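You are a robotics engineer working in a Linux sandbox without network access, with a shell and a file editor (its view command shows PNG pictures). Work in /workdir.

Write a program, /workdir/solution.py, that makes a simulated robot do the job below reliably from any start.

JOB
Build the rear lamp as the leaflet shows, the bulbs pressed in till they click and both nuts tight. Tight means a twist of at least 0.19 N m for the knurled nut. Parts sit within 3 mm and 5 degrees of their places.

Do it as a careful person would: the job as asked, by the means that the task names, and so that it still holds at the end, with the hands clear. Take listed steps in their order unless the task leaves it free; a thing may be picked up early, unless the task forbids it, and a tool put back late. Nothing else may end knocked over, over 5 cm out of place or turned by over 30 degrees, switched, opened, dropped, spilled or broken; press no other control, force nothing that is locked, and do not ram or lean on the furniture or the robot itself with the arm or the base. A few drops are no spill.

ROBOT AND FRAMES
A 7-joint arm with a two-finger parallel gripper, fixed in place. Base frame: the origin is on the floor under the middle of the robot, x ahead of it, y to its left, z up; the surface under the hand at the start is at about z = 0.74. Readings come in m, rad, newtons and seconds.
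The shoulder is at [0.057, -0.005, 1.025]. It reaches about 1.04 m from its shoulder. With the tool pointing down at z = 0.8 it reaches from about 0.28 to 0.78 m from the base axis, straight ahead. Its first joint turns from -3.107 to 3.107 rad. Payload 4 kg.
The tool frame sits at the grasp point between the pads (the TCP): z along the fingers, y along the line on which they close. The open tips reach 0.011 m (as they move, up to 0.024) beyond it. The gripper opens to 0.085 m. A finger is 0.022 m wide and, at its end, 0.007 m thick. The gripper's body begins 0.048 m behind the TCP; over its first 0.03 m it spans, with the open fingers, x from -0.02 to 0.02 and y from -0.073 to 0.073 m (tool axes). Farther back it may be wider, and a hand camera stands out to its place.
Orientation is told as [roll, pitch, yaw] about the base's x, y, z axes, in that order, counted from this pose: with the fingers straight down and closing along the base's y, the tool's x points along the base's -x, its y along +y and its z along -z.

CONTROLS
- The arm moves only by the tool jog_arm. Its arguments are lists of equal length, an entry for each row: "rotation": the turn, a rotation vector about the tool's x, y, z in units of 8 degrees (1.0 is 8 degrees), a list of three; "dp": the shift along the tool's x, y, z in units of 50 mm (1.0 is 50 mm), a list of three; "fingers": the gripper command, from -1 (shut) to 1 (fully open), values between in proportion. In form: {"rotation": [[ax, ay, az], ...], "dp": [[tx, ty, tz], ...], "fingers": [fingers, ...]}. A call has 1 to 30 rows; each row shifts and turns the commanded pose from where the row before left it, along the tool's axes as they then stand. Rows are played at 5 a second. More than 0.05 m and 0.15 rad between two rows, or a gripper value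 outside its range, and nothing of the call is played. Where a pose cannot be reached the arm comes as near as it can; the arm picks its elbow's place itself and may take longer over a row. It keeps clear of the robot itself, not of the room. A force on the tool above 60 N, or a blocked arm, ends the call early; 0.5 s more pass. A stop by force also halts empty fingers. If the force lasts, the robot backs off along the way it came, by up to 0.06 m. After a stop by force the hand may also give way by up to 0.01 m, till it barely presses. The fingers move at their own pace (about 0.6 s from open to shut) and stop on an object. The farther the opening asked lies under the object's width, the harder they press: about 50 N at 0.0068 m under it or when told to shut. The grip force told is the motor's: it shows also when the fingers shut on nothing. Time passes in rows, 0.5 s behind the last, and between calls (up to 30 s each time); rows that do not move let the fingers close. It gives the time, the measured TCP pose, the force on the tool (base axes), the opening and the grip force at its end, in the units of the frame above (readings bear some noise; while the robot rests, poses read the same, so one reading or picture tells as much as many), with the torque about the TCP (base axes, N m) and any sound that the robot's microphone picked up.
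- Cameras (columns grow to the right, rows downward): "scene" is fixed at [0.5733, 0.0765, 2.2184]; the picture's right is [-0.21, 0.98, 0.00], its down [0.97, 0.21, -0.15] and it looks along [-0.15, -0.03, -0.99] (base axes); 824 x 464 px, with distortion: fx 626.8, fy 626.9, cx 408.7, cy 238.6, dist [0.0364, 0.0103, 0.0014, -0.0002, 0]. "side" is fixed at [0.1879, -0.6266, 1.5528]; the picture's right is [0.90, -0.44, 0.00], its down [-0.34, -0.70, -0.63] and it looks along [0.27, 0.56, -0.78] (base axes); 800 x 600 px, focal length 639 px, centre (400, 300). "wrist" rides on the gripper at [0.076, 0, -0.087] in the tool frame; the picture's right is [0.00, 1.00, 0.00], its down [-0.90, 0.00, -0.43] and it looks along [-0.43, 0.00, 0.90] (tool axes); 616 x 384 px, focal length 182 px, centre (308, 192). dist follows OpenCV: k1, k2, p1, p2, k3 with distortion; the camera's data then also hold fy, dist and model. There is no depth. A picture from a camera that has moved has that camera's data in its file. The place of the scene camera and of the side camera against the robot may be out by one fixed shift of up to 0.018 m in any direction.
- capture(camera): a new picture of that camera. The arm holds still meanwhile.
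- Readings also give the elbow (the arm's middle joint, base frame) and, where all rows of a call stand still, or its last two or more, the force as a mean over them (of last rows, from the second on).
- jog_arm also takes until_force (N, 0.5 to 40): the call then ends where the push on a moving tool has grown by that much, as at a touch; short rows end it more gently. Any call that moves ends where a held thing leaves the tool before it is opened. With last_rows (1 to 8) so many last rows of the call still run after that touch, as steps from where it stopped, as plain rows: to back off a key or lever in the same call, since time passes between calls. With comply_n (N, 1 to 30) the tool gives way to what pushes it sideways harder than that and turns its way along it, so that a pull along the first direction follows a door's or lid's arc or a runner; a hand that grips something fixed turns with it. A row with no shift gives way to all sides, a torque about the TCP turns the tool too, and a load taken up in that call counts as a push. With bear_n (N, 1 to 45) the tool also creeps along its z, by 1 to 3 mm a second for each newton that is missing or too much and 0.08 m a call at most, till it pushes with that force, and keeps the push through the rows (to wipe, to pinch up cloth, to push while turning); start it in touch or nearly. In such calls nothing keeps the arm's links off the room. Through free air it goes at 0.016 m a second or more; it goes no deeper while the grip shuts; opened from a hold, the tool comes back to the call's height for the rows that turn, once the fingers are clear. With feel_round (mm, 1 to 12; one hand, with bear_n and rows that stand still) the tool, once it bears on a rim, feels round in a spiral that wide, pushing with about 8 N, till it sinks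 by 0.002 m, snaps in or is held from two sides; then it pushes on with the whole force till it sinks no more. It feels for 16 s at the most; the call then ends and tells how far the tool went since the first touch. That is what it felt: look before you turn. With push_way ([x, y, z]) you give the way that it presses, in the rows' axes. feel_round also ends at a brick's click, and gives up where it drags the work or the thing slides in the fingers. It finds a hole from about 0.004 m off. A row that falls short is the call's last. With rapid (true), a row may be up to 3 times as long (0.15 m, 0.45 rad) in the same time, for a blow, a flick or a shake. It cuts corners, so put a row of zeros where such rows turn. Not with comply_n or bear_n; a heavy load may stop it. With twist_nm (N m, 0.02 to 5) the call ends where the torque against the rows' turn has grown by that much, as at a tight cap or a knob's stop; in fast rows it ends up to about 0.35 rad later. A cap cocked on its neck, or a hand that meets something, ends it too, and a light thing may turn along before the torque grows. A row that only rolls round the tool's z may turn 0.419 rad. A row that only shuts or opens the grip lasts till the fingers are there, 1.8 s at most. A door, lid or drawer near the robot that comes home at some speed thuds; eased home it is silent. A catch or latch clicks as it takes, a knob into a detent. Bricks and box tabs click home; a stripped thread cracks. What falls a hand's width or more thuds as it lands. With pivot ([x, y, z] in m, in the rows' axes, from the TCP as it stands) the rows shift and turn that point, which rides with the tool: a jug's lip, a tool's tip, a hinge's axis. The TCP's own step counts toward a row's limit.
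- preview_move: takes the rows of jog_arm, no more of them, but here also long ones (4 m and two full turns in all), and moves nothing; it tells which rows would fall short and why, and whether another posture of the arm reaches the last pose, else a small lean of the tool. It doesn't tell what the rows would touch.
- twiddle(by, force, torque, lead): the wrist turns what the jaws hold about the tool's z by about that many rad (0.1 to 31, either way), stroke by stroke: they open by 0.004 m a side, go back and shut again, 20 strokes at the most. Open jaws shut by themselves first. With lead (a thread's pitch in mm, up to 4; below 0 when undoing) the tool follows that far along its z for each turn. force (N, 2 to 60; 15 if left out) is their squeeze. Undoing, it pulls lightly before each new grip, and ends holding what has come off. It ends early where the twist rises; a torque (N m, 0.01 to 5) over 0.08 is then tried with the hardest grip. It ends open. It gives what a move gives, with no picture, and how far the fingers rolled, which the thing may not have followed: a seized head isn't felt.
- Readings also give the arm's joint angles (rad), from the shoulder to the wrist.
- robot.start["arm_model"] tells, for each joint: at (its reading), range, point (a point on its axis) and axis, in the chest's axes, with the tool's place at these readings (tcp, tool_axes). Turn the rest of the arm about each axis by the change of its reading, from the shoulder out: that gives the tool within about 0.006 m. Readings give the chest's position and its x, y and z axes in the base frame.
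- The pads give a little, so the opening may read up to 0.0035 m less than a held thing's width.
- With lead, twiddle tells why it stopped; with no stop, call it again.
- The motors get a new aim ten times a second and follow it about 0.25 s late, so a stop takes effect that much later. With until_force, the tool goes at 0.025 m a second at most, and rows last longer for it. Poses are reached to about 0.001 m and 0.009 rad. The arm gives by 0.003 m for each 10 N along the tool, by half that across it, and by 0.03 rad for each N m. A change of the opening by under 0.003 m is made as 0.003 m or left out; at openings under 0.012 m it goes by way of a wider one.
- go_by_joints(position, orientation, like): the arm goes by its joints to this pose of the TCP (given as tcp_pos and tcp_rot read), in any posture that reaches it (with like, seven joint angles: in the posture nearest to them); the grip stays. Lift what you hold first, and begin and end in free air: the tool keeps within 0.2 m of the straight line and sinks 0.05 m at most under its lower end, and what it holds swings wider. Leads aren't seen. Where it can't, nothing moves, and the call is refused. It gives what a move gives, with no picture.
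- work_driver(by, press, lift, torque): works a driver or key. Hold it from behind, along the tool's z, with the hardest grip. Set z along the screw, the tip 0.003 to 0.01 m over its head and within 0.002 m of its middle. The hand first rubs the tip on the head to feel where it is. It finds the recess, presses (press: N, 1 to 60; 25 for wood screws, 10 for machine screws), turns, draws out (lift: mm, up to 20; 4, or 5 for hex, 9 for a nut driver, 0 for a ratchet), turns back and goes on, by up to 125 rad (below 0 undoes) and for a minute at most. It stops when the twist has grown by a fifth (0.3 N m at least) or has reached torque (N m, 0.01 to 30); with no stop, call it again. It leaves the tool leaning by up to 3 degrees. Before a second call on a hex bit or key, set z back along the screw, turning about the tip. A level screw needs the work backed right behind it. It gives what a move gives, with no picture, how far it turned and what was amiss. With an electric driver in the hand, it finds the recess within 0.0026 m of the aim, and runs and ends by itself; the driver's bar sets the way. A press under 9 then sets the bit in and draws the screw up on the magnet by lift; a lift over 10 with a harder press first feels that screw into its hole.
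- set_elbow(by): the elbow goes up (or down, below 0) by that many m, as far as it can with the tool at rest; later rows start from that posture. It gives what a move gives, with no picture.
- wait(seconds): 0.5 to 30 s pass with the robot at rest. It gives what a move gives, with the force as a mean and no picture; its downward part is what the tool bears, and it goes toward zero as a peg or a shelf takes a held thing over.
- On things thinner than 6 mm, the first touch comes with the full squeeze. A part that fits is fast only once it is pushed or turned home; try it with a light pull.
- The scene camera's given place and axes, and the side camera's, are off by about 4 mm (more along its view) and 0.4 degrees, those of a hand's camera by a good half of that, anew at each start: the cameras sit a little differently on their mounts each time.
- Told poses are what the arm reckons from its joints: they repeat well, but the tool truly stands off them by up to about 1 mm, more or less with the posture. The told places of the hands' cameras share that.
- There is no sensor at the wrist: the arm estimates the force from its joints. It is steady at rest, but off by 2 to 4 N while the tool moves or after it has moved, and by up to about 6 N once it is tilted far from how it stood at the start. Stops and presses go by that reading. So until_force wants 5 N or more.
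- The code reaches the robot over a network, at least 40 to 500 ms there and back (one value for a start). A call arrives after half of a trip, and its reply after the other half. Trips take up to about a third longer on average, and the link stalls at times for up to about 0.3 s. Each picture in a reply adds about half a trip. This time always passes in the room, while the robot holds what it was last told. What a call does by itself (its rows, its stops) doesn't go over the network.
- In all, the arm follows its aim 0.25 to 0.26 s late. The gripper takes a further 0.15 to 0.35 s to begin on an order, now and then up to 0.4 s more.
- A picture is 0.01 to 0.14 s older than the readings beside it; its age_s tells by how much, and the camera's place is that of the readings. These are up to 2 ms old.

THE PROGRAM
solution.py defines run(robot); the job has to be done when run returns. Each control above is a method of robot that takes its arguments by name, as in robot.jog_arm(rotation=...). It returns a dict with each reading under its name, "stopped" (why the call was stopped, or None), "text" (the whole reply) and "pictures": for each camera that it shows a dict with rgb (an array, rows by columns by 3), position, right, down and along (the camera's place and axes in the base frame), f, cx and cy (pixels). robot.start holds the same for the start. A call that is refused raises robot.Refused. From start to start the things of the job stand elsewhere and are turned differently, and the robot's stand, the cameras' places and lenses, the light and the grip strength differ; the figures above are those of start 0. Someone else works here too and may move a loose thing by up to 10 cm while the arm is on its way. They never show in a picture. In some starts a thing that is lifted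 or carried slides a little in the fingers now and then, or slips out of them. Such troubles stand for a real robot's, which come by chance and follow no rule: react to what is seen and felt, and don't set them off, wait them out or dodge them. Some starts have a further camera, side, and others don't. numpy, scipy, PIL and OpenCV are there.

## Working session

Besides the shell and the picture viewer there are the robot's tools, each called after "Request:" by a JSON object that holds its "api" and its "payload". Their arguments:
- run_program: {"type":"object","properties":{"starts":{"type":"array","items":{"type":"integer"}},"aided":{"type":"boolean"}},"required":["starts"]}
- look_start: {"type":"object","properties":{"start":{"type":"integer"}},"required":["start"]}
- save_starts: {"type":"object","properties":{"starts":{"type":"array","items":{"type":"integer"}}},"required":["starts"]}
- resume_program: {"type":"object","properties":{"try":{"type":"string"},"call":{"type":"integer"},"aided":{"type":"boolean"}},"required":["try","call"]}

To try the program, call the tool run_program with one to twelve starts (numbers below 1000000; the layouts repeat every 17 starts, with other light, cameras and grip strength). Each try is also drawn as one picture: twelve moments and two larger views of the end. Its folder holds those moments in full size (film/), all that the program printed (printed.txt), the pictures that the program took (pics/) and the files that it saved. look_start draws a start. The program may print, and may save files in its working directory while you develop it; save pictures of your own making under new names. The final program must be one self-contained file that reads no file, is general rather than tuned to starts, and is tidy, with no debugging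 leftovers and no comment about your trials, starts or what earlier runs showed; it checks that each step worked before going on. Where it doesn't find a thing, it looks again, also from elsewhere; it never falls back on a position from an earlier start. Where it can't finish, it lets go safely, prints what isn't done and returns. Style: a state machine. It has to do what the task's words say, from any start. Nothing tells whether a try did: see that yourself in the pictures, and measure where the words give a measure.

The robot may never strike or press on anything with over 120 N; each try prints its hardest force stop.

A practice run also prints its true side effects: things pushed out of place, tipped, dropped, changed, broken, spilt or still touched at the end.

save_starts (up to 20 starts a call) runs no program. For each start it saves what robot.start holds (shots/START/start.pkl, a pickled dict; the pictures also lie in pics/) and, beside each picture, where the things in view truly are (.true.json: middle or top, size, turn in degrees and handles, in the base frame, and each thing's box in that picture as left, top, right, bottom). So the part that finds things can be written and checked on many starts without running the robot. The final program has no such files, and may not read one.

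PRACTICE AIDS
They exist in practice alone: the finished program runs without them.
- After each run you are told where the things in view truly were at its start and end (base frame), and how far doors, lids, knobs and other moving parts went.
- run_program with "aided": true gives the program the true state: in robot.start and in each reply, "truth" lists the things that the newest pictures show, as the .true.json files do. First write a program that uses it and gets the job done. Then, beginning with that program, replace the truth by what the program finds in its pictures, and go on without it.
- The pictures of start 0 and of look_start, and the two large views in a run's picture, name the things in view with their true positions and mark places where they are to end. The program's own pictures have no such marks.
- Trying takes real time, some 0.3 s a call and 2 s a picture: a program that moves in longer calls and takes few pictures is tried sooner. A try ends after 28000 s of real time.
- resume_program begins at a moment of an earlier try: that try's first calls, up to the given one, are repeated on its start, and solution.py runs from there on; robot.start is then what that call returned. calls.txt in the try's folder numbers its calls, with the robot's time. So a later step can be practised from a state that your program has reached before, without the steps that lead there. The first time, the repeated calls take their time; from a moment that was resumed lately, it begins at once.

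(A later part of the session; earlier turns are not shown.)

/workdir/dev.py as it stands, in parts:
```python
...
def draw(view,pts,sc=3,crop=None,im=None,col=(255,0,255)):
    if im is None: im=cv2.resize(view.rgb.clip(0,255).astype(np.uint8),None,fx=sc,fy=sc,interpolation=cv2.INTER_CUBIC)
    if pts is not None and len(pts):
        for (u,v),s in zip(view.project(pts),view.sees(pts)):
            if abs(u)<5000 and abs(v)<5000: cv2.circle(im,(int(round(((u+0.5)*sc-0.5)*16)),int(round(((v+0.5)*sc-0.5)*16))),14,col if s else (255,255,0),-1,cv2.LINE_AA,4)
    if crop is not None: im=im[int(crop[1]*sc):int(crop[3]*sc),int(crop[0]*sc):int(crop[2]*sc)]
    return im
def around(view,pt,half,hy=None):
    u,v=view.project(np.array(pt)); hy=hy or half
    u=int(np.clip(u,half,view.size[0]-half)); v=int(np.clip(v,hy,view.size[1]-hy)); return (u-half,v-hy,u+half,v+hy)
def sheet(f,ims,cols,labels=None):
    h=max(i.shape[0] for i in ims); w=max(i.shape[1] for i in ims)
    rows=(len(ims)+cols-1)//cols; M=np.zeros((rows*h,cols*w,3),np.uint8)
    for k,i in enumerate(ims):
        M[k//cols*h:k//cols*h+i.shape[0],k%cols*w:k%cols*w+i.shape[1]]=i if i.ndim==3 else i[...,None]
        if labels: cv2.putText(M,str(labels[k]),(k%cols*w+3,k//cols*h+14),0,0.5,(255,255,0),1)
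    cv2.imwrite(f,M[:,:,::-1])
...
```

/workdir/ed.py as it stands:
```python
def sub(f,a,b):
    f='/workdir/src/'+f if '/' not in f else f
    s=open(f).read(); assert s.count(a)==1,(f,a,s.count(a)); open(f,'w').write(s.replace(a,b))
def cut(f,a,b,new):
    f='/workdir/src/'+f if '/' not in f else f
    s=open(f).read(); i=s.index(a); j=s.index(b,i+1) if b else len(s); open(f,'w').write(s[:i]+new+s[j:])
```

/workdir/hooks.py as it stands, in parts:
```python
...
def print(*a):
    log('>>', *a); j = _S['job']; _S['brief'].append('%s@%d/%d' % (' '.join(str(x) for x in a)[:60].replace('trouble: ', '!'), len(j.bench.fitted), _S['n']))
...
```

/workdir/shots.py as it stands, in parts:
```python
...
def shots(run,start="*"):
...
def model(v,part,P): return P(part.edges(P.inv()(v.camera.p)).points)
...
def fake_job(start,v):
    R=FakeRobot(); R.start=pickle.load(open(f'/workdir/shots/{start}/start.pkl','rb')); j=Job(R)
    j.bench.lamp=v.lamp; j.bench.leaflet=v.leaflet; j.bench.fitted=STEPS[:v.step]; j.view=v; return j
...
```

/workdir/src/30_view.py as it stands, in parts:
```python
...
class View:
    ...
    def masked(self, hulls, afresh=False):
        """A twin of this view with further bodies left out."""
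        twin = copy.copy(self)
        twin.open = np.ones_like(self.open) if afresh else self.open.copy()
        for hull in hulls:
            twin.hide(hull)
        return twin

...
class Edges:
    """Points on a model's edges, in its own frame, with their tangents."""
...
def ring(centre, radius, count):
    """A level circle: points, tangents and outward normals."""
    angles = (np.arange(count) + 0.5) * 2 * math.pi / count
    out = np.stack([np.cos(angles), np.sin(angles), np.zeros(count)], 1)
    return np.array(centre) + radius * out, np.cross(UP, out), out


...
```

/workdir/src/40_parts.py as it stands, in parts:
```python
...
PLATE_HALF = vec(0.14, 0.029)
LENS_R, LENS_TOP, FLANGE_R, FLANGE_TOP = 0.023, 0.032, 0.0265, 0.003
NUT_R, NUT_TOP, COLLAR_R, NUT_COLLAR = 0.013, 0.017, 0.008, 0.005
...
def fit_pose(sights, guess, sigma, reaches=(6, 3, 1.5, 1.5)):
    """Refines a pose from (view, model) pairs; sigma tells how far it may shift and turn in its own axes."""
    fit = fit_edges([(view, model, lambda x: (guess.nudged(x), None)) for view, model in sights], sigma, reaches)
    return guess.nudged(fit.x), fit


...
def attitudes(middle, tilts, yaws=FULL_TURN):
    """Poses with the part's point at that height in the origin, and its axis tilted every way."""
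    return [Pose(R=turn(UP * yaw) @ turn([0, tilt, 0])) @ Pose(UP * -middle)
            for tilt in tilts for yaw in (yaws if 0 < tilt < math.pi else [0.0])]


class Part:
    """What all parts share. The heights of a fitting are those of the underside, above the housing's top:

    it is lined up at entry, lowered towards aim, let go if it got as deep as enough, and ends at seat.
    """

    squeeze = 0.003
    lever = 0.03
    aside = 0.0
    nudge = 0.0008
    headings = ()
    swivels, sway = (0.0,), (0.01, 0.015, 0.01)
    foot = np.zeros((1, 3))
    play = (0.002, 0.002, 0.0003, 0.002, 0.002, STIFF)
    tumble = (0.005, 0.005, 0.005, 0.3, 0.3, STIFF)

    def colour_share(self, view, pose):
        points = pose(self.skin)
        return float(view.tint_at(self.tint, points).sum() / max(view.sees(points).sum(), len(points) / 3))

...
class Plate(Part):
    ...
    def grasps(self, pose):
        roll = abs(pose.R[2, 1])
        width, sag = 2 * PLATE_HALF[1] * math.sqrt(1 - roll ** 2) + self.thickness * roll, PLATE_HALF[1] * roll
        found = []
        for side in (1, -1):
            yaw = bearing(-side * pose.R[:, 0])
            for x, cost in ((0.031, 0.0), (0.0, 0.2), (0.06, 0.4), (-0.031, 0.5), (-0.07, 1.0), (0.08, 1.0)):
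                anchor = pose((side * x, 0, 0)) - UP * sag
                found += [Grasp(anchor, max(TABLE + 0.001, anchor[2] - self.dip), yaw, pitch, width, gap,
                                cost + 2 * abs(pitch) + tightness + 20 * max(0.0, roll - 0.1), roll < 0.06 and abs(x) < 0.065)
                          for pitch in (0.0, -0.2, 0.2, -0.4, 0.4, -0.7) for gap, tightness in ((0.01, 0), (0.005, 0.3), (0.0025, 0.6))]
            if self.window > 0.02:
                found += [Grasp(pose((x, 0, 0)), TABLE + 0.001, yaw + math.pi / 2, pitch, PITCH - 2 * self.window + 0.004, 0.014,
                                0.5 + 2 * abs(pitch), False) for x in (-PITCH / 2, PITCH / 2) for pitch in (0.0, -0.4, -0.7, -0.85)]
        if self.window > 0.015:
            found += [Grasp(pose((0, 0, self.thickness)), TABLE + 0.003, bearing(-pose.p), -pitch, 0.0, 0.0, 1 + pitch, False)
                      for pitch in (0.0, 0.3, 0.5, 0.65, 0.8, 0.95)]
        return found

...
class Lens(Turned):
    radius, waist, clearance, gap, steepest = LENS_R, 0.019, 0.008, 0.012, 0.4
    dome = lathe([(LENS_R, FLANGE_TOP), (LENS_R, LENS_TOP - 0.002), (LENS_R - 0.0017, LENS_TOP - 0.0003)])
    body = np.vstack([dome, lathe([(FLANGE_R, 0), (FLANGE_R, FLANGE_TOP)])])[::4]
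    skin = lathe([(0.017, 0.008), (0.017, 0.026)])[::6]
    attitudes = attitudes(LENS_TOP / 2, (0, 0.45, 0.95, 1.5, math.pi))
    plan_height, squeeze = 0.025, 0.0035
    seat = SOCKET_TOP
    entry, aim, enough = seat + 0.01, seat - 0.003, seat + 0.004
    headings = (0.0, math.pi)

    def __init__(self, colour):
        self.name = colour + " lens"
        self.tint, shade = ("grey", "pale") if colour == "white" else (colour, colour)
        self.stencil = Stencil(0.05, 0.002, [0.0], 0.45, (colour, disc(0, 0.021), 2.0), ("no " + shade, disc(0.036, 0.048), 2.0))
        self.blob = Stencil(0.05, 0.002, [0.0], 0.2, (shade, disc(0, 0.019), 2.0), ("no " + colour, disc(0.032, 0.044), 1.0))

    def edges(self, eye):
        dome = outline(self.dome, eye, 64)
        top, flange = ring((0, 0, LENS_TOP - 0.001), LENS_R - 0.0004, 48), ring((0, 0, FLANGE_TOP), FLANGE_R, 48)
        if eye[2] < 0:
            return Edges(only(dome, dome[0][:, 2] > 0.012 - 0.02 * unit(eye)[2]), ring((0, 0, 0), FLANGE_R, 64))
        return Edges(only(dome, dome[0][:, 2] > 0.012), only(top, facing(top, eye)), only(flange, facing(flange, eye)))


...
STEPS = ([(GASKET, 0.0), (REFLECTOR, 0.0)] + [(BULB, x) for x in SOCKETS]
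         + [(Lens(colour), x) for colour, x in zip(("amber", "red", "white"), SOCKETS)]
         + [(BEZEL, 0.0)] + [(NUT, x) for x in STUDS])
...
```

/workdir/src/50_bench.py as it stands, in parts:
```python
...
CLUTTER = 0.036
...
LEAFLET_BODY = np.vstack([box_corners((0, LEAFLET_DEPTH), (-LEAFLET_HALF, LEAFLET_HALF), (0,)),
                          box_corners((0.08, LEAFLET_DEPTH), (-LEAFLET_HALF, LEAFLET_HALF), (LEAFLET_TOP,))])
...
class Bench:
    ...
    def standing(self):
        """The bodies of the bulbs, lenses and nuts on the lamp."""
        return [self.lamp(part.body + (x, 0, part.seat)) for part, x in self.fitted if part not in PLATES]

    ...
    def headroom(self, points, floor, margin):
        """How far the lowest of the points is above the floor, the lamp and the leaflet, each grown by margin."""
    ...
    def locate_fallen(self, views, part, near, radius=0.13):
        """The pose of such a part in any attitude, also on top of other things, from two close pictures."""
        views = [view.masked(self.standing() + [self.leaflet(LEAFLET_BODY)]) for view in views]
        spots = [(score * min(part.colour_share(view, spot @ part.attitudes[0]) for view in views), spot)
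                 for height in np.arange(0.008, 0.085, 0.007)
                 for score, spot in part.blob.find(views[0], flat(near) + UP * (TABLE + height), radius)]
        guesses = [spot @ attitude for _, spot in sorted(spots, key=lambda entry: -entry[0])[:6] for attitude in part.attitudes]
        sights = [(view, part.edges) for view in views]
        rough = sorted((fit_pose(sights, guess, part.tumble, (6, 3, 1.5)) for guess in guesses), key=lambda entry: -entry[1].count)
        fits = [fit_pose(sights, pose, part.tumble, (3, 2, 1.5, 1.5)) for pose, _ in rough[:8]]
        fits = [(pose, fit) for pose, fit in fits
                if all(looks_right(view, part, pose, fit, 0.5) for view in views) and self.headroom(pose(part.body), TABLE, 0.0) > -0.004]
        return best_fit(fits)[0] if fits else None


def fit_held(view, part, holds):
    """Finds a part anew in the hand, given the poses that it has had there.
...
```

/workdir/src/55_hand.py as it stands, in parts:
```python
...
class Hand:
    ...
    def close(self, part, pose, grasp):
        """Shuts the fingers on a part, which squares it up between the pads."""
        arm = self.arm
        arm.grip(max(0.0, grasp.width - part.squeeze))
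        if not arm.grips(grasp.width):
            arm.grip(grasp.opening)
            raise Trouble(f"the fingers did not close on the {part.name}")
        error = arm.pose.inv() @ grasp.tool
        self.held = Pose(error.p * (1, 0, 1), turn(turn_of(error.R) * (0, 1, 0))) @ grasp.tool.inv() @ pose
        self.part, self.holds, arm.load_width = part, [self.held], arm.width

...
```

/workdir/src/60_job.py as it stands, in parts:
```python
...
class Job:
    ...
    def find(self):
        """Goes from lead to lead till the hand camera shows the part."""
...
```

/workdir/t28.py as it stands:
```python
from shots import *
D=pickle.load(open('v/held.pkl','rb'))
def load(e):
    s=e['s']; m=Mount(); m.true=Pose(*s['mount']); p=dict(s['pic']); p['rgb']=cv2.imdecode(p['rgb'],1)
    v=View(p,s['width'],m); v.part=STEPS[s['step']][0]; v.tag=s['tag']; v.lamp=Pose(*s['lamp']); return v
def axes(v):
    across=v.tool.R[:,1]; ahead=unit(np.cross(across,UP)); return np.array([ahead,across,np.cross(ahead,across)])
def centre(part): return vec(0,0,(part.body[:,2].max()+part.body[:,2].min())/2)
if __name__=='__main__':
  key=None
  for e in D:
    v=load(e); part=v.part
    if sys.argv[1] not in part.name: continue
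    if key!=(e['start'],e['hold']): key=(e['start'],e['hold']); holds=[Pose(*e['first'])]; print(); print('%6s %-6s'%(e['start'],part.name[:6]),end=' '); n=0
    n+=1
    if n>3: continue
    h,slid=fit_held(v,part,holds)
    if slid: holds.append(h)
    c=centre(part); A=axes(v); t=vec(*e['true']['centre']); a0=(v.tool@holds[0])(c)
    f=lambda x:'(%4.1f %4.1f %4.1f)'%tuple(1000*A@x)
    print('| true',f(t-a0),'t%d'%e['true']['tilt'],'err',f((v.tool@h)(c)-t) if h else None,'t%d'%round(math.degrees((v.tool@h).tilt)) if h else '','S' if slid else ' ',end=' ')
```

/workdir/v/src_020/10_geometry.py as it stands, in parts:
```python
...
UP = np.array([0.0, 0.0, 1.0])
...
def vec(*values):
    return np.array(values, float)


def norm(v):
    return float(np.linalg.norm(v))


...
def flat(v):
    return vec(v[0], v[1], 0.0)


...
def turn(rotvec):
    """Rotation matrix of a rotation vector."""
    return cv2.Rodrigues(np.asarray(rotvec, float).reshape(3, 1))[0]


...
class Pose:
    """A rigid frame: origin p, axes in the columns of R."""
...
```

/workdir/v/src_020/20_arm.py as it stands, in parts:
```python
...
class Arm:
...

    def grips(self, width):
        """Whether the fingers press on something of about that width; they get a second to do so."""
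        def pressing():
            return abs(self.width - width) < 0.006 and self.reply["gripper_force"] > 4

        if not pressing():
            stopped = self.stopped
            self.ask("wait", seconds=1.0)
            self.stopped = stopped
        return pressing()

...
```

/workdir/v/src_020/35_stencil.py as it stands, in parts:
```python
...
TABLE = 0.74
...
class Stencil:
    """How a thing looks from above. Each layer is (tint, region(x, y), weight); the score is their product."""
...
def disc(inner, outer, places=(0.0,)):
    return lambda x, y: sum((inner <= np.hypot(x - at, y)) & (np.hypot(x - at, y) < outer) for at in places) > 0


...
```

```bash
cd /workdir; python3 - <<'E'
from ed import *
sub('40_parts.py','''-pitch, 0.0, 0.0, 1 + pitch, False)
                      for pitch''','''-pitch, 0.0, 0.0,
                            pitch + (1 if roll > 0.06 else -1), False) for pitch''')
E
cat > t30.py <<'E'
from t28 import *
key=None; N=0
for e in D:
    part=STEPS[e['s']['step']][0]
    if len(sys.argv)>1 and sys.argv[1] not in part.name: continue
    if key!=(e['start'],e['hold']): key=(e['start'],e['hold']); holds=[Pose(*e['first'])]; n=0
    n+=1
    if n>3: continue
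    v=load(e); h,slid=fit_held(v,part,holds); N+=1
    if slid: holds.append(h)
    c=centre(part); A=axes(v); t=vec(*e['true']['centre']); a0=(v.tool@holds[0])(c)
    if norm(t-a0)>0.03: continue
    f=lambda x:'(%4.1f %4.1f %4.1f)'%tuple(1000*A@x)
    err=norm((A@((v.tool@(h or holds[-1]))(c)-t))[[0,2]])
    if slid or not h or err>0.0028: print(e['start'],e['i'],part.name,n,'true',f(t-a0),'t%d'%e['true']['tilt'],'err',f((v.tool@h)(c)-t) if h else None,'t%d'%round(math.degrees((v.tool@h).tilt)) if h else '','S' if slid else ' ','BAD' if err>0.0028 else '')
print(N)
E
time python3 t30.py
```

```text
19.1 58 bulb 1 true ( 1.1  1.5 -2.7) t1 err None    BAD
19.1 59 bulb 2 true ( 1.5  1.6 -2.0) t1 err (-1.4 -1.3 -0.8) t0 S 
19.1 86 bulb 2 true ( 0.3  2.0 -1.0) t1 err None    
19.1 97 amber lens 2 true ( 0.8  1.8 -0.4) t3 err None    
19.1 104 red lens 1 true ( 1.4  1.3 -0.9) t1 err None    
19.1 105 red lens 2 true ( 1.5  1.5 -0.8) t1 err None    
19.1 116 white lens 2 true ( 0.6 -1.1 -0.0) t0 err (-1.6  1.0  1.7) t1 S 
19.1 124 bezel 2 true (-0.2  2.3 -0.0) t0 err (-0.4 -2.0 -0.3) t0 S 
19.10 49 bulb 1 true ( 0.7  0.4 -1.4) t1 err (-0.6 -0.1 -0.3) t1 S 
19.11 41 bulb 1 true ( 1.2  0.8  0.4) t2 err (-1.0 -0.5 -1.2) t1 S 
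19.11 73 bulb 1 true ( 1.5 -0.0 -0.2) t0 err (-1.1  0.3 -0.5) t0 S 
19.11 100 white lens 1 true ( 0.2  0.6 -1.4) t0 err ( 0.6 -0.8 -1.8) t0 S 
19.12 26 reflector 1 true (-1.2 -0.1 -9.7) t8 err ( 1.1  0.0 -0.2) t8 S 
19.12 39 bulb 1 true (-0.2  0.1 -2.0) t1 err ( 0.6 -0.2 -0.5) t0 S 
19.12 77 bulb 1 true ( 0.0 -0.6 -2.3) t1 err None    
19.12 78 bulb 2 true ( 0.1 -0.6 -2.3) t1 err (-0.2  0.4 -0.0) t1 S 
19.12 104 amber lens 2 true ( 0.4  0.9 -0.9) t0 err (-0.1 -0.8 -0.4) t0 S 
19.12 111 red lens 1 true ( 0.1 -0.2 -0.2) t0 err ( 0.3  0.2 -0.2) t0 S 
19.12 112 red lens 2 true ( 2.5 -0.4 -10.2) t0 err (-2.0  0.3  3.1) t0 S BAD
19.2 25 reflector 1 true (-0.7  1.0 -0.4) t0 err ( 0.1 -0.7 -0.9) t1 S 
19.2 47 bulb 2 true ( 0.9 -1.2 -0.9) t1 err (-1.3  0.9 -0.4) t0 S 
19.2 67 bulb 1 true ( 1.3 -0.1 -2.3) t3 err (-1.2 -0.2 -0.3) t1 S 
19.3 79 amber lens 2 true ( 1.7 -0.2 -0.9) t0 err (-1.4  0.2  0.2) t1 S 
19.5 73 red lens 1 true (-1.0  0.2 -0.2) t0 err ( 0.2 -0.3 -0.7) t1 S 
19.5 81 white lens 1 true (-0.2  0.6 -0.6) t0 err (-0.3 -0.6 -2.2) t0 S 
19.5 94 bezel 1 true (-0.3 -0.1 -4.1) t3 err ( 0.9  0.1  1.1) t3 S 
19.5 96 bezel 3 true (-0.2 -0.3 -3.5) t1 err ( 0.9  0.3  1.1) t1 S 
19.7 16 gasket 2 true ( 1.2  1.6 -1.4) t0 err (-0.8 -1.4  1.0) t0 S 
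19.8 15 gasket 1 true (-0.2  1.5 -4.4) t4 err (-0.4 -1.7  1.4) t4 S 
19.8 78 white lens 1 true ( 0.3 -1.5 -0.2) t0 err (-0.9  1.5  1.9) t0 S 
19.9 31 gasket 2 true ( 1.1  0.2 -0.8) t2 err (-0.3 -0.2  0.7) t0 S 
19.9 41 reflector 1 true ( 2.5  1.5 -2.2) t1 err (-3.0 -1.4  2.5) t0   BAD
19.9 42 reflector 2 true ( 3.2  0.9 -1.7) t1 err (-3.3 -0.9  1.9) t0   BAD
19.9 54 bulb 1 true ( 1.0  0.0 -1.3) t1 err (-0.9 -0.3 -0.9) t0 S 
19.9 104 white lens 1 true (-0.5 -0.0 -0.1) t0 err (-0.7  0.3  1.4) t0 S 
20.10 55 bulb 1 true ( 0.3 -0.2 -0.9) t1 err ( 0.0  0.2 -1.4) t0 S 
20.10 67 bulb 1 true ( 1.1 -0.3 -0.9) t2 err (-1.0  0.6 -0.7) t0 S 
20.10 107 red lens 1 true (-0.2 -0.5 -0.3) t0 err ( 0.5  0.5 -0.4) t1 S 
20.10 118 white lens 1 true (-0.4 -0.5  1.1) t0 err (-0.8  0.6  1.1) t0 S 
20.12 41 bulb 1 true ( 1.6 -0.5 -3.9) t1 err None    BAD
20.12 42 bulb 2 true ( 0.6 -0.3 -4.0) t4 err (-0.4  0.3 -0.3) t5 S 
20.12 43 bulb 3 true ( 1.3 -0.1 -4.3) t4 err None    
20.12 58 bulb 2 true ( 0.5 -0.6 -1.0) t4 err (-0.7  0.8 -1.2) t3 S 
20.12 92 white lens 1 true ( 1.6  0.0 -0.3) t0 err (-1.1 -0.1  0.4) t1 S 
20.14 54 amber lens 1 true ( 0.4 -0.2 -0.1) t0 err (-1.4  0.2  0.3) t0 S 
20.14 74 white lens 1 true ( 0.8 -0.7 -0.5) t0 err (-2.3  0.7  1.7) t1 S BAD
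20.14 75 white lens 2 true ( 0.2 -0.2 -0.7) t1 err (-1.9  0.2  2.1) t0   BAD
20.15 15 gasket 1 true (-1.7  0.8 -2.5) t2 err ( 0.5 -0.9 -0.6) t3 S 
20.15 93 amber lens 2 true (-0.1  0.8 -0.4) t0 err (-0.9 -0.7  1.1) t1 S 
20.15 108 white lens 1 true ( 1.9 -1.4 -4.5) t3 err (-1.7  1.4  4.4) t0   BAD
20.15 109 white lens 2 true ( 1.8 -1.2 -4.0) t1 err (-1.6  1.3  3.3) t3   BAD
20.15 110 white lens 3 true ( 1.6 -0.5 -4.5) t4 err (-2.1  0.6  3.9) t2   BAD
20.15 130 white lens 1 true ( 0.5 -0.6 -0.5) t0 err (-0.3  0.6 -1.4) t1 S 
20.15 145 bezel 3 true (-0.5  0.1  1.5) t2 err ( 0.2  0.0 -0.4) t2 S 
20.16 41 reflector 1 true (-0.2 -0.4 -4.1) t0 err (-0.6  0.5  1.1) t0 S 
20.16 68 bulb 2 true ( 0.9  0.5 -3.0) t0 err (-0.9 -0.6  0.5) t0 S 
20.16 80 bulb 2 true (-0.2 -0.0 -3.1) t0 err ( 0.1  0.1  0.8) t1 S 
20.16 94 red lens 1 true (-2.1 -0.3  0.5) t1 err ( 1.7  0.3 -4.3) t0 S BAD
20.16 95 red lens 2 true (-1.4  0.0  0.0) t3 err ( 0.6  0.1 -3.5) t2   BAD
20.4 45 bulb 2 true ( 0.7  0.0 -0.2) t2 err (-0.7  0.3 -0.4) t0 S 
20.4 74 red lens 2 true ( 0.1  1.0  0.3) t0 err ( 0.6 -1.1 -0.3) t0 S 
20.4 91 bezel 3 true ( 0.6  1.1 -0.4) t0 err ( 0.7 -1.0  0.3) t0 S 
20.5 25 reflector 2 true ( 1.5 -0.6 -0.6) t0 err (-0.2  0.4  0.9) t1 S 
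20.5 75 white lens 1 true ( 0.1  0.4 -0.2) t0 err (-0.6 -0.4 -2.3) t0 S 
20.5 85 bezel 1 true ( 1.4 -0.5 -1.6) t1 err (-0.3  0.4  1.4) t0 S 
20.6 39 bulb 2 true ( 0.6 -0.9 -1.2) t1 err (-0.7  0.7 -0.3) t0 S 
20.6 85 white lens 1 true (-0.7  0.6 -0.1) t0 err ( 1.7 -0.6  0.6) t1 S 
20.6 86 white lens 2 true ( 0.1  0.5 -0.5) t2 err (-0.9 -0.5  2.6) t2 S 
20.8 84 bezel 1 true ( 1.7  1.4 -3.7) t4 err (-1.5 -1.3  0.5) t3 S 
434
real	0m44.696s
user	0m44.487s
sys	0m0.373s
```

```bash
cd /workdir; awk '/step 7 /{f=1} f' runs/020_start16/log.txt | grep -v "^      fit" | cut -c1-250 | head -60; python3 shots.py 20.16 "range(100,112)" "(0,0,616,384)" 0.8 3
```

```text
[find] step 7 call 443 shot 97 t=685 p=[0.485 0.42  0.879] q=[ 1.1  0.9  0.4  1.2 -0.   1.2 -1.6]
    found white lens [0.6208 0.4896 0.7536] tilt 0.00 [([0.621, 0.49, 0.756], 0)] cpu 0.7
[plan] step 7 call 449 shot 100 t=693 p=[0.592 0.481 0.844] q=[ 0.7  0.9 -0.1  1.1  0.2  0.7 -0.1]
    grasp 64 cost 0.40 risk 0.00 ease 1.00 pitch 0.20 w 0.046/0.070 rest None plates 0 cpu 0.2
[take] step 7 call 449 shot 100 t=693 p=[0.592 0.481 0.844] q=[ 0.7  0.9 -0.1  1.1  0.2  0.7 -0.1]
>> trouble: the fingers did not close on the white lens
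[recover] step 7 call 458 shot 102 t=705 p=[0.618 0.488 0.773] q=[ 0.7  1.2 -0.1  0.8  0.1  1.  -0.3]
[find] step 7 call 459 shot 102 t=706 p=[0.618 0.489 0.823] q=[ 0.7  1.1 -0.1  0.7  0.1  1.1 -0.3]
      fallen near [0.6208 0.4896 0.7401] -> None None [([0.688, 0.428, 0.756], 180)] cpu 2.3
      fallen near [0.1138 0.6098 0.7722] -> None None [([0.688, 0.428, 0.756], 180)] cpu 2.5
      fallen near [0.2548 0.4679 0.7722] -> None None [([0.688, 0.428, 0.756], 180)] cpu 2.4
      fallen near [0.3957 0.3261 0.7722] -> [0.277  0.3548 0.8295] [-0.6179 -0.6143  0.4907] [([0.688, 0.428, 0.756], 180)] cpu 1.0
      fallen near [0.2854 0.3631 0.8229] -> None None [([0.688, 0.428, 0.756], 180)] cpu 2.4
      fallen near [0.5367 0.1842 0.7722] -> None None [([0.688, 0.428, 0.756], 180)] cpu 2.4
      fallen near [0.6777 0.0423 0.7722] -> None None [([0.688, 0.428, 0.756], 180)] cpu 0.6
      fallen near [ 0.8186 -0.0995  0.7722] -> None None [([0.688, 0.428, 0.756], 180)] cpu 2.5
      fallen near [0.996  0.0767 0.7722] -> None None [([0.688, 0.428, 0.756], 180)] cpu 2.4
      fallen near [0.855  0.2185 0.7722] -> None None [([0.688, 0.428, 0.756], 180)] cpu 0.2
      fallen near [0.714  0.3604 0.7722] -> [0.6941 0.4251 0.7627] [-0.2119  0.1256  0.9692] [([0.688, 0.428, 0.756], 180)] cpu 2.5
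      fallen near [0.697  0.4234 0.7496] -> None None [([0.688, 0.428, 0.756], 180)] cpu 2.0
      fallen near [0.5731 0.5023 0.7722] -> None None [([0.688, 0.428, 0.756], 180)] cpu 0.2
      fallen near [0.4321 0.6442 0.7722] -> None None [([0.688, 0.428, 0.756], 180)] cpu 0.2
      fallen near [0.2911 0.786  0.7722] -> None None [([0.688, 0.428, 0.756], 180)] cpu 1.6
      fallen near [0.1355 0.7724 0.7722] -> None None [([0.688, 0.428, 0.756], 180)] cpu 0.1
      fallen near [0.2765 0.6305 0.7722] -> None None [([0.688, 0.428, 0.756], 180)] cpu 0.1
      fallen near [0.4175 0.4886 0.7722] -> None None [([0.688, 0.428, 0.756], 180)] cpu 2.3
      fallen near [0.5584 0.3468 0.7722] -> None None [([0.688, 0.428, 0.756], 180)] cpu 2.3
      fallen near [0.6994 0.2049 0.7722] -> None None [([0.688, 0.428, 0.756], 180)] cpu 2.7
      fallen near [0.8404 0.063  0.7722] -> None None [([0.688, 0.428, 0.756], 180)] cpu 0.6
>> trouble: the white lens is not in sight
[recover] step 7 call 600 shot 152 t=908 p=[ 0.806 -0.029  0.845] q=[-0.1  1.  -0.   1.  -0.1  0.8  0.2]
[find] step 7 call 601 shot 152 t=910 p=[ 0.806 -0.029  0.895] q=[-0.1  0.9 -0.   0.9 -0.   0.9  0.2]
      fallen near [0.6208 0.4896 0.7401] -> None None [([0.688, 0.428, 0.756], 180)] cpu 1.8
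      fallen near [0.1138 0.6098 0.7722] -> None None [([0.688, 0.428, 0.756], 180)] cpu 2.2
      fallen near [0.2548 0.4679 0.7722] -> None None [([0.688, 0.428, 0.756], 180)] cpu 2.3
      fallen near [0.3957 0.3261 0.7722] -> None None [([0.688, 0.428, 0.756], 180)] cpu 0.6
      fallen near [0.5367 0.1842 0.7722] -> None None [([0.688, 0.428, 0.756], 180)] cpu 2.3
      fallen near [0.6777 0.0423 0.7722] -> None None [([0.688, 0.428, 0.756], 180)] cpu 0.6
      fallen near [ 0.8186 -0.0995  0.7722] -> None None [([0.688, 0.428, 0.756], 180)] cpu 2.3
      fallen near [0.996  0.0767 0.7722] -> None None [([0.688, 0.428, 0.756], 180)] cpu 2.4
      fallen near [0.855  0.2185 0.7722] -> None None [([0.688, 0.428, 0.756], 180)] cpu 0.2
      fallen near [0.714  0.3604 0.7722] -> [0.6917 0.4299 0.7579] [-0.1006 -0.0536  0.9935] [([0.688, 0.428, 0.756], 180)] cpu 2.4
      fallen near [0.6931 0.4306 0.7444] -> None None [([0.688, 0.428, 0.756], 180)] cpu 1.3
      fallen near [0.5731 0.5023 0.7722] -> None None [([0.688, 0.428, 0.756], 180)] cpu 0.2
      fallen near [0.4321 0.6442 0.7722] -> None None [([0.688, 0.428, 0.756], 180)] cpu 0.1
      fallen near [0.2911 0.786  0.7722] -> None None [([0.688, 0.428, 0.756], 180)] cpu 2.1
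      fallen near [0.1355 0.7724 0.7722] -> None None [([0.688, 0.428, 0.756], 180)] cpu 0.2
      fallen near [0.2765 0.6305 0.7722] -> None None [([0.688, 0.428, 0.756], 180)] cpu 0.1
      fallen near [0.4175 0.4886 0.7722] -> None None [([0.688, 0.428, 0.756], 180)] cpu 2.3
      fallen near [0.5584 0.3468 0.7722] -> None None [([0.688, 0.428, 0.756], 180)] cpu 2.3
      fallen near [0.6994 0.2049 0.7722] -> None None [([0.688, 0.428, 0.756], 180)] cpu 2.3
      fallen near [0.8404 0.063  0.7722] -> None None [([0.688, 0.428, 0.756], 180)] cpu 0.6
>> trouble: the white lens is not in sight
[recover] step 7 call 734 shot 200 t=1101 p=[ 0.806 -0.03   0.844] q=[-0.   1.   0.   1.  -0.1  0.8  0.2]
[find] step 7 call 735 shot 200 t=1103 p=[ 0.805 -0.03   0.894] q=[-0.   0.9  0.   0.9 -0.1  0.9  0.2]
      fallen near [0.6208 0.4896 0.7401] -> None None [([0.688, 0.428, 0.756], 180)] cpu 1.6
      fallen near [0.1138 0.6098 0.7722] -> None None [([0.688, 0.428, 0.756], 180)] cpu 2.3
      fallen near [0.2548 0.4679 0.7722] -> None None [([0.688, 0.428, 0.756], 180)] cpu 2.2
      fallen near [0.3957 0.3261 0.7722] -> [0.2758 0.3531 0.8274] [-0.6202 -0.619   0.4818] [([0.688, 0.428, 0.756], 180)] cpu 1.3
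      fallen near [0.2842 0.3615 0.8209] -> None None [([0.688, 0.428, 0.756], 180)] cpu 2.2
```

View /workdir/v/a.png

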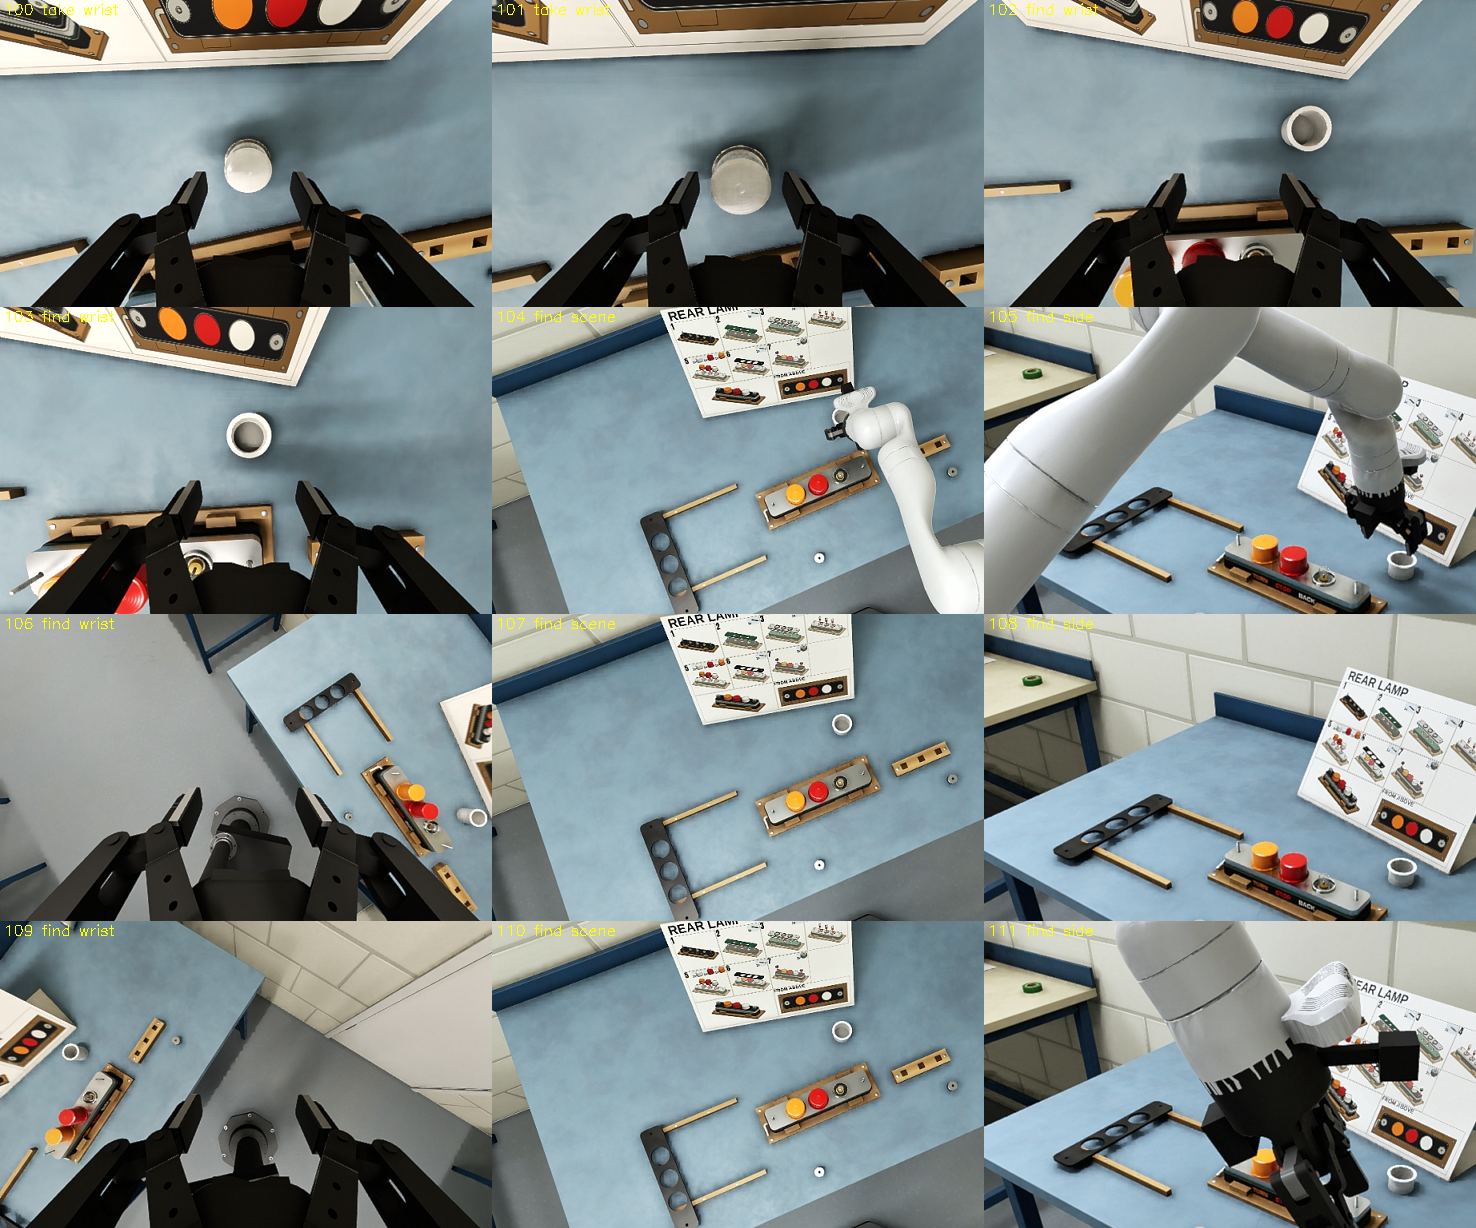

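```bash
cd /workdir; cat > t31.py <<'E'
from shots import *
V=shots(20,16); a,b=V[102],V[103]; part=a.part
j=fake_job(16,a); near=vec(0.6208,0.4896,0.74)
views=[v.masked(j.bench.standing()+[j.bench.leaflet(LEAFLET_BODY)]) for v in (a,b)]
for h in np.arange(0.008,0.085,0.007):
    for score,spot in part.blob.find(views[0],flat(near)+UP*(TABLE+h),0.13):
        print('%.3f'%h,'%.2f'%score,spot.p,[round(part.colour_share(v,spot@part.attitudes[0]),2) for v in views])
P=Pose((0.688,0.428,0.772),turn([math.pi,0,0]))
Q,f=fit_pose([(v,part.edges) for v in views],P,part.tumble); print(Q.p,Q.R[:,2],f.count,f.share,[part.colour_share(v,Q) for v in views])
for r in np.arange(0.017,0.023,0.0005):
    g=fit_pose([(v,lambda eye:Edges(ring((0,0,0),r,48))) for v in views],Q,[1e-4]*6,(1.5,))[1]; print('%.4f'%r,g.count,end='; ')
sheet('v/a.png',[draw(v,model(v,part,Q),6,around(v,Q.p,60)) for v in views],2)
E
python3 t31.py
```

```text
0.057 0.20 [0.7448 0.4576 0.797 ] [0.57, 0.6]
0.064 0.24 [0.7448 0.4576 0.804 ] [0.62, 0.38]
0.071 0.23 [0.7408 0.4576 0.811 ] [0.44, 0.38]
0.078 0.22 [0.7368 0.4596 0.818 ] [0.54, 0.0]
0.085 0.20 [0.7308 0.4616 0.825 ] [0.45, 0.38]
[0.6877 0.4274 0.7732] [ 0.0016 -0.0081 -1.    ] 150 1.0 [1.0, 1.0]
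0.0170 44; 0.0175 34; 0.0180 32; 0.0185 56; 0.0190 38; 0.0195 18; 0.0200 27; 0.0205 77; 0.0210 90; 0.0215 57; 0.0220 12; 0.0225 19; 
```

View /workdir/v/a.png

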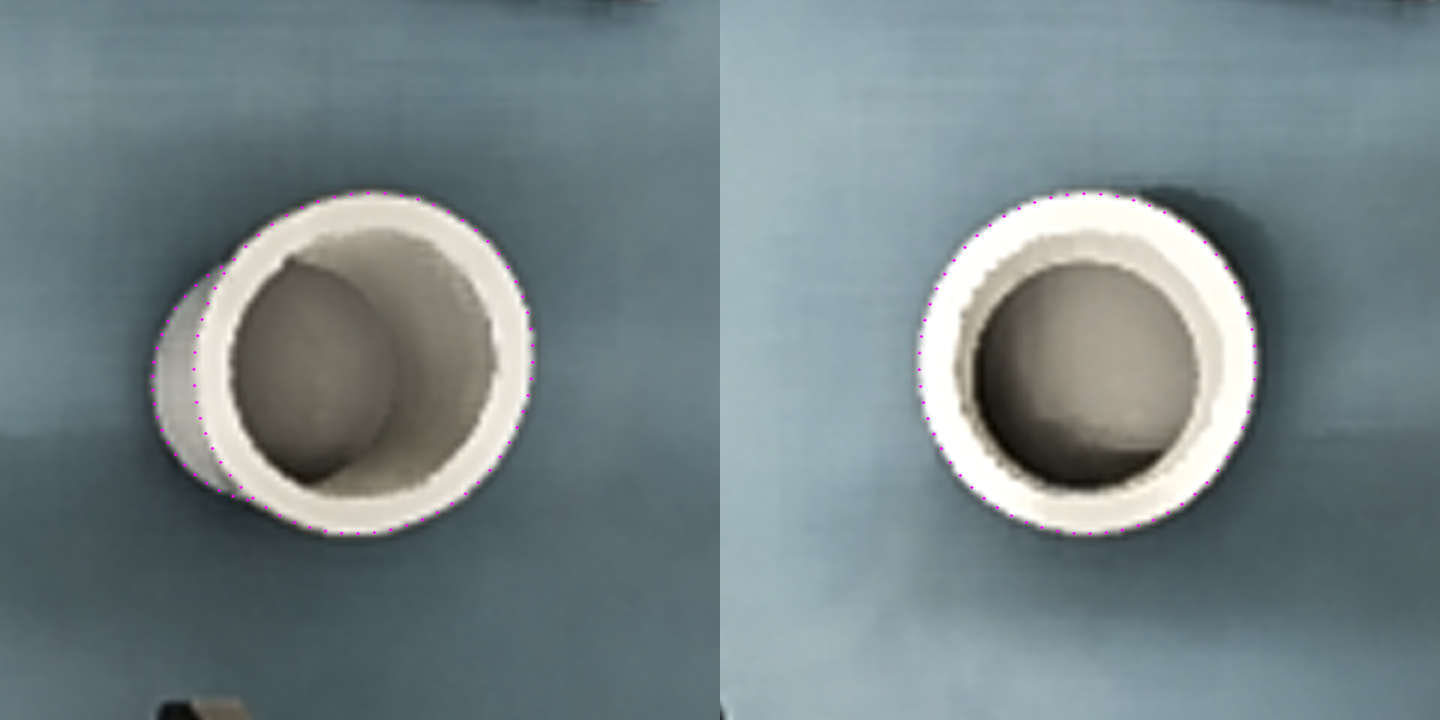

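```bash
cd /workdir; python3 - <<'E'
from ed import *
sub('40_parts.py','''        self.blob = Stencil(0.05, 0.002, [0.0], 0.2, (shade, disc(0, 0.019), 2.0), ("no " + colour, disc(0.032, 0.044), 1.0))
''','''        self.blob = Stencil(0.05, 0.002, [0.0], 0.2, (self.tint, disc(0, 0.02), 2.0), (shade, disc(0, 0.025), 0.7),
                            ("no " + colour, disc(0.032, 0.044), 1.0), ("no " + self.tint, disc(0.032, 0.044), 0.3))
''')
sub('40_parts.py','''ring((0, 0, 0), FLANGE_R, 64))''','''ring((0, 0, 0), FLANGE_R, 64),
                         ring((0, 0, 0), LENS_BORE, 32))''')
sub('40_parts.py','''LENS_R, LENS_TOP, FLANGE_R, FLANGE_TOP = 0.023, 0.032, 0.0265, 0.003''','''LENS_R, LENS_BORE, LENS_TOP, FLANGE_R, FLANGE_TOP = 0.023, 0.0208, 0.032, 0.0265, 0.003''')
sub('50_bench.py','''self.headroom(pose(part.body), TABLE, 0.0) > -0.004]''','''-0.004 < self.headroom(pose(part.body), TABLE, 0.0) < CLUTTER]''')
E
cat > t31.py <<'E'
from shots import *
import time
V=shots(20,16)
for i in range(102,150):
    a,b=V[i],V[i+1]
    if a.tag!='find wrist' or b.tag!='find wrist' or norm(a.camera.p-b.camera.p)>0.1 or a.camera.p[2]>1.05: continue
    j=fake_job(16,a); d=a.camera.R[:,2]; near=vec(0.688,0.428,0.74)
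    if norm(flat(a.camera.p-near))>0.2: near=flat(a.camera.p)
    t=time.time(); p=j.bench.locate_fallen([a,b],a.part,near); print(i,near,p and (p.p,p.R[:,2]),round(time.time()-t,1))
E
python3 t31.py; python3 resume.py 20.16 459
```

```text
102 [0.688 0.428 0.74 ] (array([0.6877, 0.4274, 0.7732]), array([ 0.0016, -0.0062, -1.    ])) 3.0
112 [0.112  0.6276 0.    ] None 2.8
114 [0.2591 0.4846 0.    ] None 2.9
116 [0.4071 0.3404 0.    ] None 0.3
118 [0.2929 0.3795 0.    ] None 3.0
120 [0.5532 0.1946 0.    ] None 3.0
122 [0.6946 0.0449 0.    ] None 1.7
124 [ 0.8156 -0.0979  0.    ] None 3.0
126 [0.9352 0.0734 0.    ] (array([ 0.9759, -0.0379,  0.7859]), array([ 0.5766, -0.5829,  0.5724])) 2.9
128 [0.8522 0.2197 0.    ] None 0.3
130 [0.688 0.428 0.74 ] (array([0.6883, 0.4277, 0.7728]), array([ 0.0004,  0.0084, -1.    ])) 3.0
132 [0.688 0.428 0.74 ] (array([0.6882, 0.4276, 0.7727]), array([-0.0011,  0.0112, -0.9999])) 3.1
134 [0.688 0.428 0.74 ] (array([0.6877, 0.4273, 0.7727]), array([ 0.0094, -0.0023, -1.    ])) 3.1
136 [0.4283 0.6437 0.    ] None 0.3
138 [0.2881 0.7839 0.    ] None 2.9
140 [0.1321 0.7696 0.    ] None 0.3
142 [0.2795 0.6477 0.    ] None 0.3
144 [0.4256 0.504  0.    ] None 3.1
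146 [0.688 0.428 0.74 ] None 3.1
148 [0.7146 0.2121 0.    ] None 3.1
/workdir/runs/020_start16 find
```

Request:
{"api": "resume_program", "payload": {"try": "020_start16", "call": 459, "aided": true}}

```text
start 16: the program ran to its end; ended at 1063 s after 236 calls; force stops 0; side effects: none; picture: runs/023_start16/film.png
truly, at the start (base frame, m): lamp gasket middle [0.315, 0.581, 0.756], turned 47.0 degrees; lamp reflector middle [0.254, 0.636, 0.762], turned 45.0 degrees; amber lens middle [0.401, 0.302, 0.756], turned 5.0 degrees; red lens middle [0.681, 0.398, 0.756], turned 44.0 degrees; white lens middle [0.621, 0.49, 0.756], turned 131.0 degrees; lamp bezel middle [0.165, 0.697, 0.757], turned 46.0 degrees; lamp bulb middle [0.488, 0.185, 0.749], turned -116.0 degrees; lamp bulb middle [0.767, 0.062, 0.749], turned -102.0 degrees; lamp bulb middle [0.738, 0.241, 0.749], turned -17.0 degrees; knurled nut middle [0.658, 0.105, 0.748], turned -104.0 degrees; knurled nut middle [0.319, 0.348, 0.748], turned 119.0 degrees
truly, at the end (base frame, m): lamp gasket middle [0.488, 0.417, 0.774], turned 135.0 degrees; lamp reflector middle [0.488, 0.417, 0.784], turned -45.0 degrees; amber lens middle [0.444, 0.461, 0.802], turned -40.0 degrees; red lens middle [0.488, 0.417, 0.802], turned -32.0 degrees; white lens middle [0.689, 0.424, 0.756], turned -56.0 degrees; lamp bezel middle [0.165, 0.697, 0.757], turned 46.0 degrees; lamp bulb middle [0.532, 0.374, 0.791], turned -78.0 degrees; knurled nut middle [0.657, 0.104, 0.748], turned -105.0 degrees; knurled nut middle [0.319, 0.348, 0.748], turned 119.0 degrees
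!the fingers did not close on the white lens@7/488; !the fingers did not close on the white lens@7/512; !the fingers did not close on the white lens@7/536; !the fingers did not close on the white lens@7/557; !the fingers did not close on the white lens@7/579; !the fingers did not close on the white lens@7/603; !the fingers did not close on the white lens@7/625; !the fingers did not close on the white lens@7/646; !the fingers did not close on the white lens@7/668; !the fingers did not close on the white lens@7/692; not done: fit the white lens, fit the bezel, fit the nut, fi@7/695
```

```bash
cd /workdir; grep -v "^      fit" runs/023_start16/log.txt | cut -c1-250 | head -40; sed -n 478,490p runs/023_start16/calls.txt | cut -c1-250
```

```text
[find] step 7 call 459 shot 0 t=706 p=[0.618 0.489 0.823] q=[ 0.7  1.1 -0.1  0.7  0.1  1.1 -0.3]
      fallen near [0.6208 0.4896 0.7401] -> [0.6877 0.4272 0.7595] [ 0.0015 -0.0083 -1.    ] [([0.688, 0.428, 0.756], 180)] cpu 3.5
      fallen near [0.6877 0.4273 0.773 ] -> [0.6881 0.4276 0.7595] [-0.0016  0.0089 -1.    ] [([0.688, 0.428, 0.756], 180)] cpu 3.5
    found white lens [0.6881 0.4276 0.7595] tilt 3.13 [([0.688, 0.428, 0.756], 180)] cpu 7.5
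[plan] step 7 call 472 shot 4 t=723 p=[0.704 0.33  0.843] q=[ 0.4  0.9 -0.2  1.1  0.1  0.8  0.1]
    grasp 4 cost 0.80 risk 0.00 ease 1.00 pitch 0.40 w 0.046/0.070 rest [0.7141 0.2992 0.7664] plates 0 cpu 0.6
[take] step 7 call 474 shot 6 t=723 p=[0.704 0.33  0.843] q=[ 0.4  0.9 -0.2  1.1  0.1  0.8  0.1]
>> trouble: the fingers did not close on the white lens
[recover] step 7 call 488 shot 8 t=748 p=[0.682 0.428 0.773] q=[ 0.6  1.2 -0.4  0.9  0.8  0.9  2. ]
[find] step 7 call 489 shot 8 t=749 p=[0.681 0.428 0.824] q=[ 0.5  1.1 -0.4  0.9  0.8  1.   2.1]
      fallen near [0.6882 0.4275 0.773 ] -> [0.6882 0.4275 0.7593] [ 0.0026  0.0109 -0.9999] [([0.688, 0.427, 0.756], 180)] cpu 3.2
    found white lens [0.6882 0.4275 0.7593] tilt 3.13 [([0.688, 0.427, 0.756], 180)] cpu 3.4
[plan] step 7 call 496 shot 10 t=760 p=[0.704 0.329 0.844] q=[ 0.4  0.9 -0.2  1.1  0.1  0.8  0.1]
    grasp 105 cost 1.20 risk 0.00 ease 0.68 pitch 0.60 w 0.046/0.070 rest [0.6996 0.3186 0.7664] plates 0 cpu 0.5
[take] step 7 call 498 shot 12 t=760 p=[0.704 0.329 0.844] q=[ 0.4  0.9 -0.2  1.1  0.1  0.8  0.1]
>> trouble: the fingers did not close on the white lens
[recover] step 7 call 512 shot 14 t=785 p=[0.679 0.432 0.772] q=[ 0.8  1.3 -0.1  0.6  0.8  1.2  1.5]
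[find] step 7 call 513 shot 14 t=786 p=[0.679 0.433 0.822] q=[ 0.8  1.2 -0.2  0.6  0.8  1.3  1.6]
      fallen near [0.6881 0.4274 0.7729] -> [0.688  0.4267 0.7595] [ 0.0012  0.008  -1.    ] [([0.688, 0.427, 0.756], 180)] cpu 3.0
    found white lens [0.688  0.4267 0.7595] tilt 3.13 [([0.688, 0.427, 0.756], 180)] cpu 3.3
[plan] step 7 call 520 shot 16 t=798 p=[0.704 0.33  0.843] q=[ 0.4  0.9 -0.2  1.1  0.1  0.8  0.1]
    grasp 103 cost 0.80 risk 0.00 ease 0.33 pitch 0.40 w 0.046/0.070 rest [0.7141 0.2992 0.7664] plates 0 cpu 0.6
[take] step 7 call 522 shot 18 t=798 p=[0.704 0.33  0.843] q=[ 0.4  0.9 -0.2  1.1  0.1  0.8  0.1]
>> trouble: the fingers did not close on the white lens
[recover] step 7 call 536 shot 20 t=822 p=[0.683 0.43  0.773] q=[ 0.7  1.3 -0.3  0.5  0.7  1.3  1.7]
[find] step 7 call 537 shot 20 t=823 p=[0.682 0.431 0.823] q=[ 0.7  1.3 -0.3  0.4  0.7  1.4  1.7]
      fallen near [0.688  0.4265 0.773 ] -> [0.6885 0.4259 0.7593] [ 0.0014  0.008  -1.    ] [([0.689, 0.426, 0.756], 180)] cpu 3.3
    found white lens [0.6885 0.4259 0.7593] tilt 3.13 [([0.689, 0.426, 0.756], 180)] cpu 3.5
[plan] step 7 call 544 shot 22 t=834 p=[0.704 0.329 0.844] q=[ 0.4  0.9 -0.2  1.1  0.2  0.8  0.1]
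    grasp 52 cost 1.60 risk 0.00 ease 0.90 pitch 0.80 w 0.046/0.070 rest [0.6038 0.509  0.7664] plates 0 cpu 0.6
[take] step 7 call 546 shot 24 t=834 p=[0.704 0.329 0.844] q=[ 0.4  0.9 -0.2  1.1  0.2  0.8  0.1]
>> trouble: the fingers did not close on the white lens
[recover] step 7 call 557 shot 26 t=854 p=[0.678 0.432 0.772] q=[ 1.1  1.4  0.6  0.7  0.2  1.  -1.6]
[find] step 7 call 558 shot 26 t=856 p=[0.678 0.433 0.822] q=[ 1.1  1.3  0.6  0.7  0.2  1.1 -1.5]
      fallen near [0.6885 0.4258 0.7729] -> [0.6885 0.426  0.7592] [-0.0056  0.0057 -1.    ] [([0.689, 0.426, 0.756], 180)] cpu 3.0
    found white lens [0.6885 0.426  0.7592] tilt 3.13 [([0.689, 0.426, 0.756], 180)] cpu 3.3
[plan] step 7 call 565 shot 28 t=866 p=[0.704 0.328 0.844] q=[ 0.4  0.9 -0.2  1.1  0.1  0.8  0.1]
    grasp 6 cost 1.20 risk 0.02 ease 0.95 pitch 0.60 w 0.046/0.070 rest [0.6997 0.3186 0.7664] plates 0 cpu 0.5
[take] step 7 call 567 shot 30 t=866 p=[0.704 0.328 0.844] q=[ 0.4  0.9 -0.2  1.1  0.1  0.8  0.1]
>> trouble: the fingers did not close on the white lens
478 735.7 s jog_arm
479 737.8 s jog_arm
480 738.8 s jog_arm
481 739.0 s capture
482 740.1 s jog_arm
483 741.2 s jog_arm
484 742.3 s jog_arm
485 743.4 s jog_arm
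486 744.6 s jog_arm
487 746.3 s wait
488 747.6 s jog_arm
489 749.1 s jog_arm
490 750.4 s jog_arm
```

```bash
cd /workdir; python3 - <<'E'
from ed import *
sub('20_arm.py','''    def grips(self, width):''','''    def grips(self, width, wider=0.006):''')
sub('20_arm.py','''abs(self.width - width) < 0.006 and''','''-0.006 < self.width - width < wider and''')
sub('55_hand.py','''arm.grips(grasp.width):''','''arm.grips(grasp.width, part.wider):''')
sub('40_parts.py','''    squeeze = 0.003
''','''    squeeze, wider = 0.003, 0.006
''')
sub('40_parts.py','''    plan_height, squeeze = 0.025, 0.0035
''','''    plan_height, squeeze, wider = 0.025, 0.0035, 0.01
''')
E
python3 resume.py 20.16 459
```

```text
/workdir/runs/020_start16 find
```

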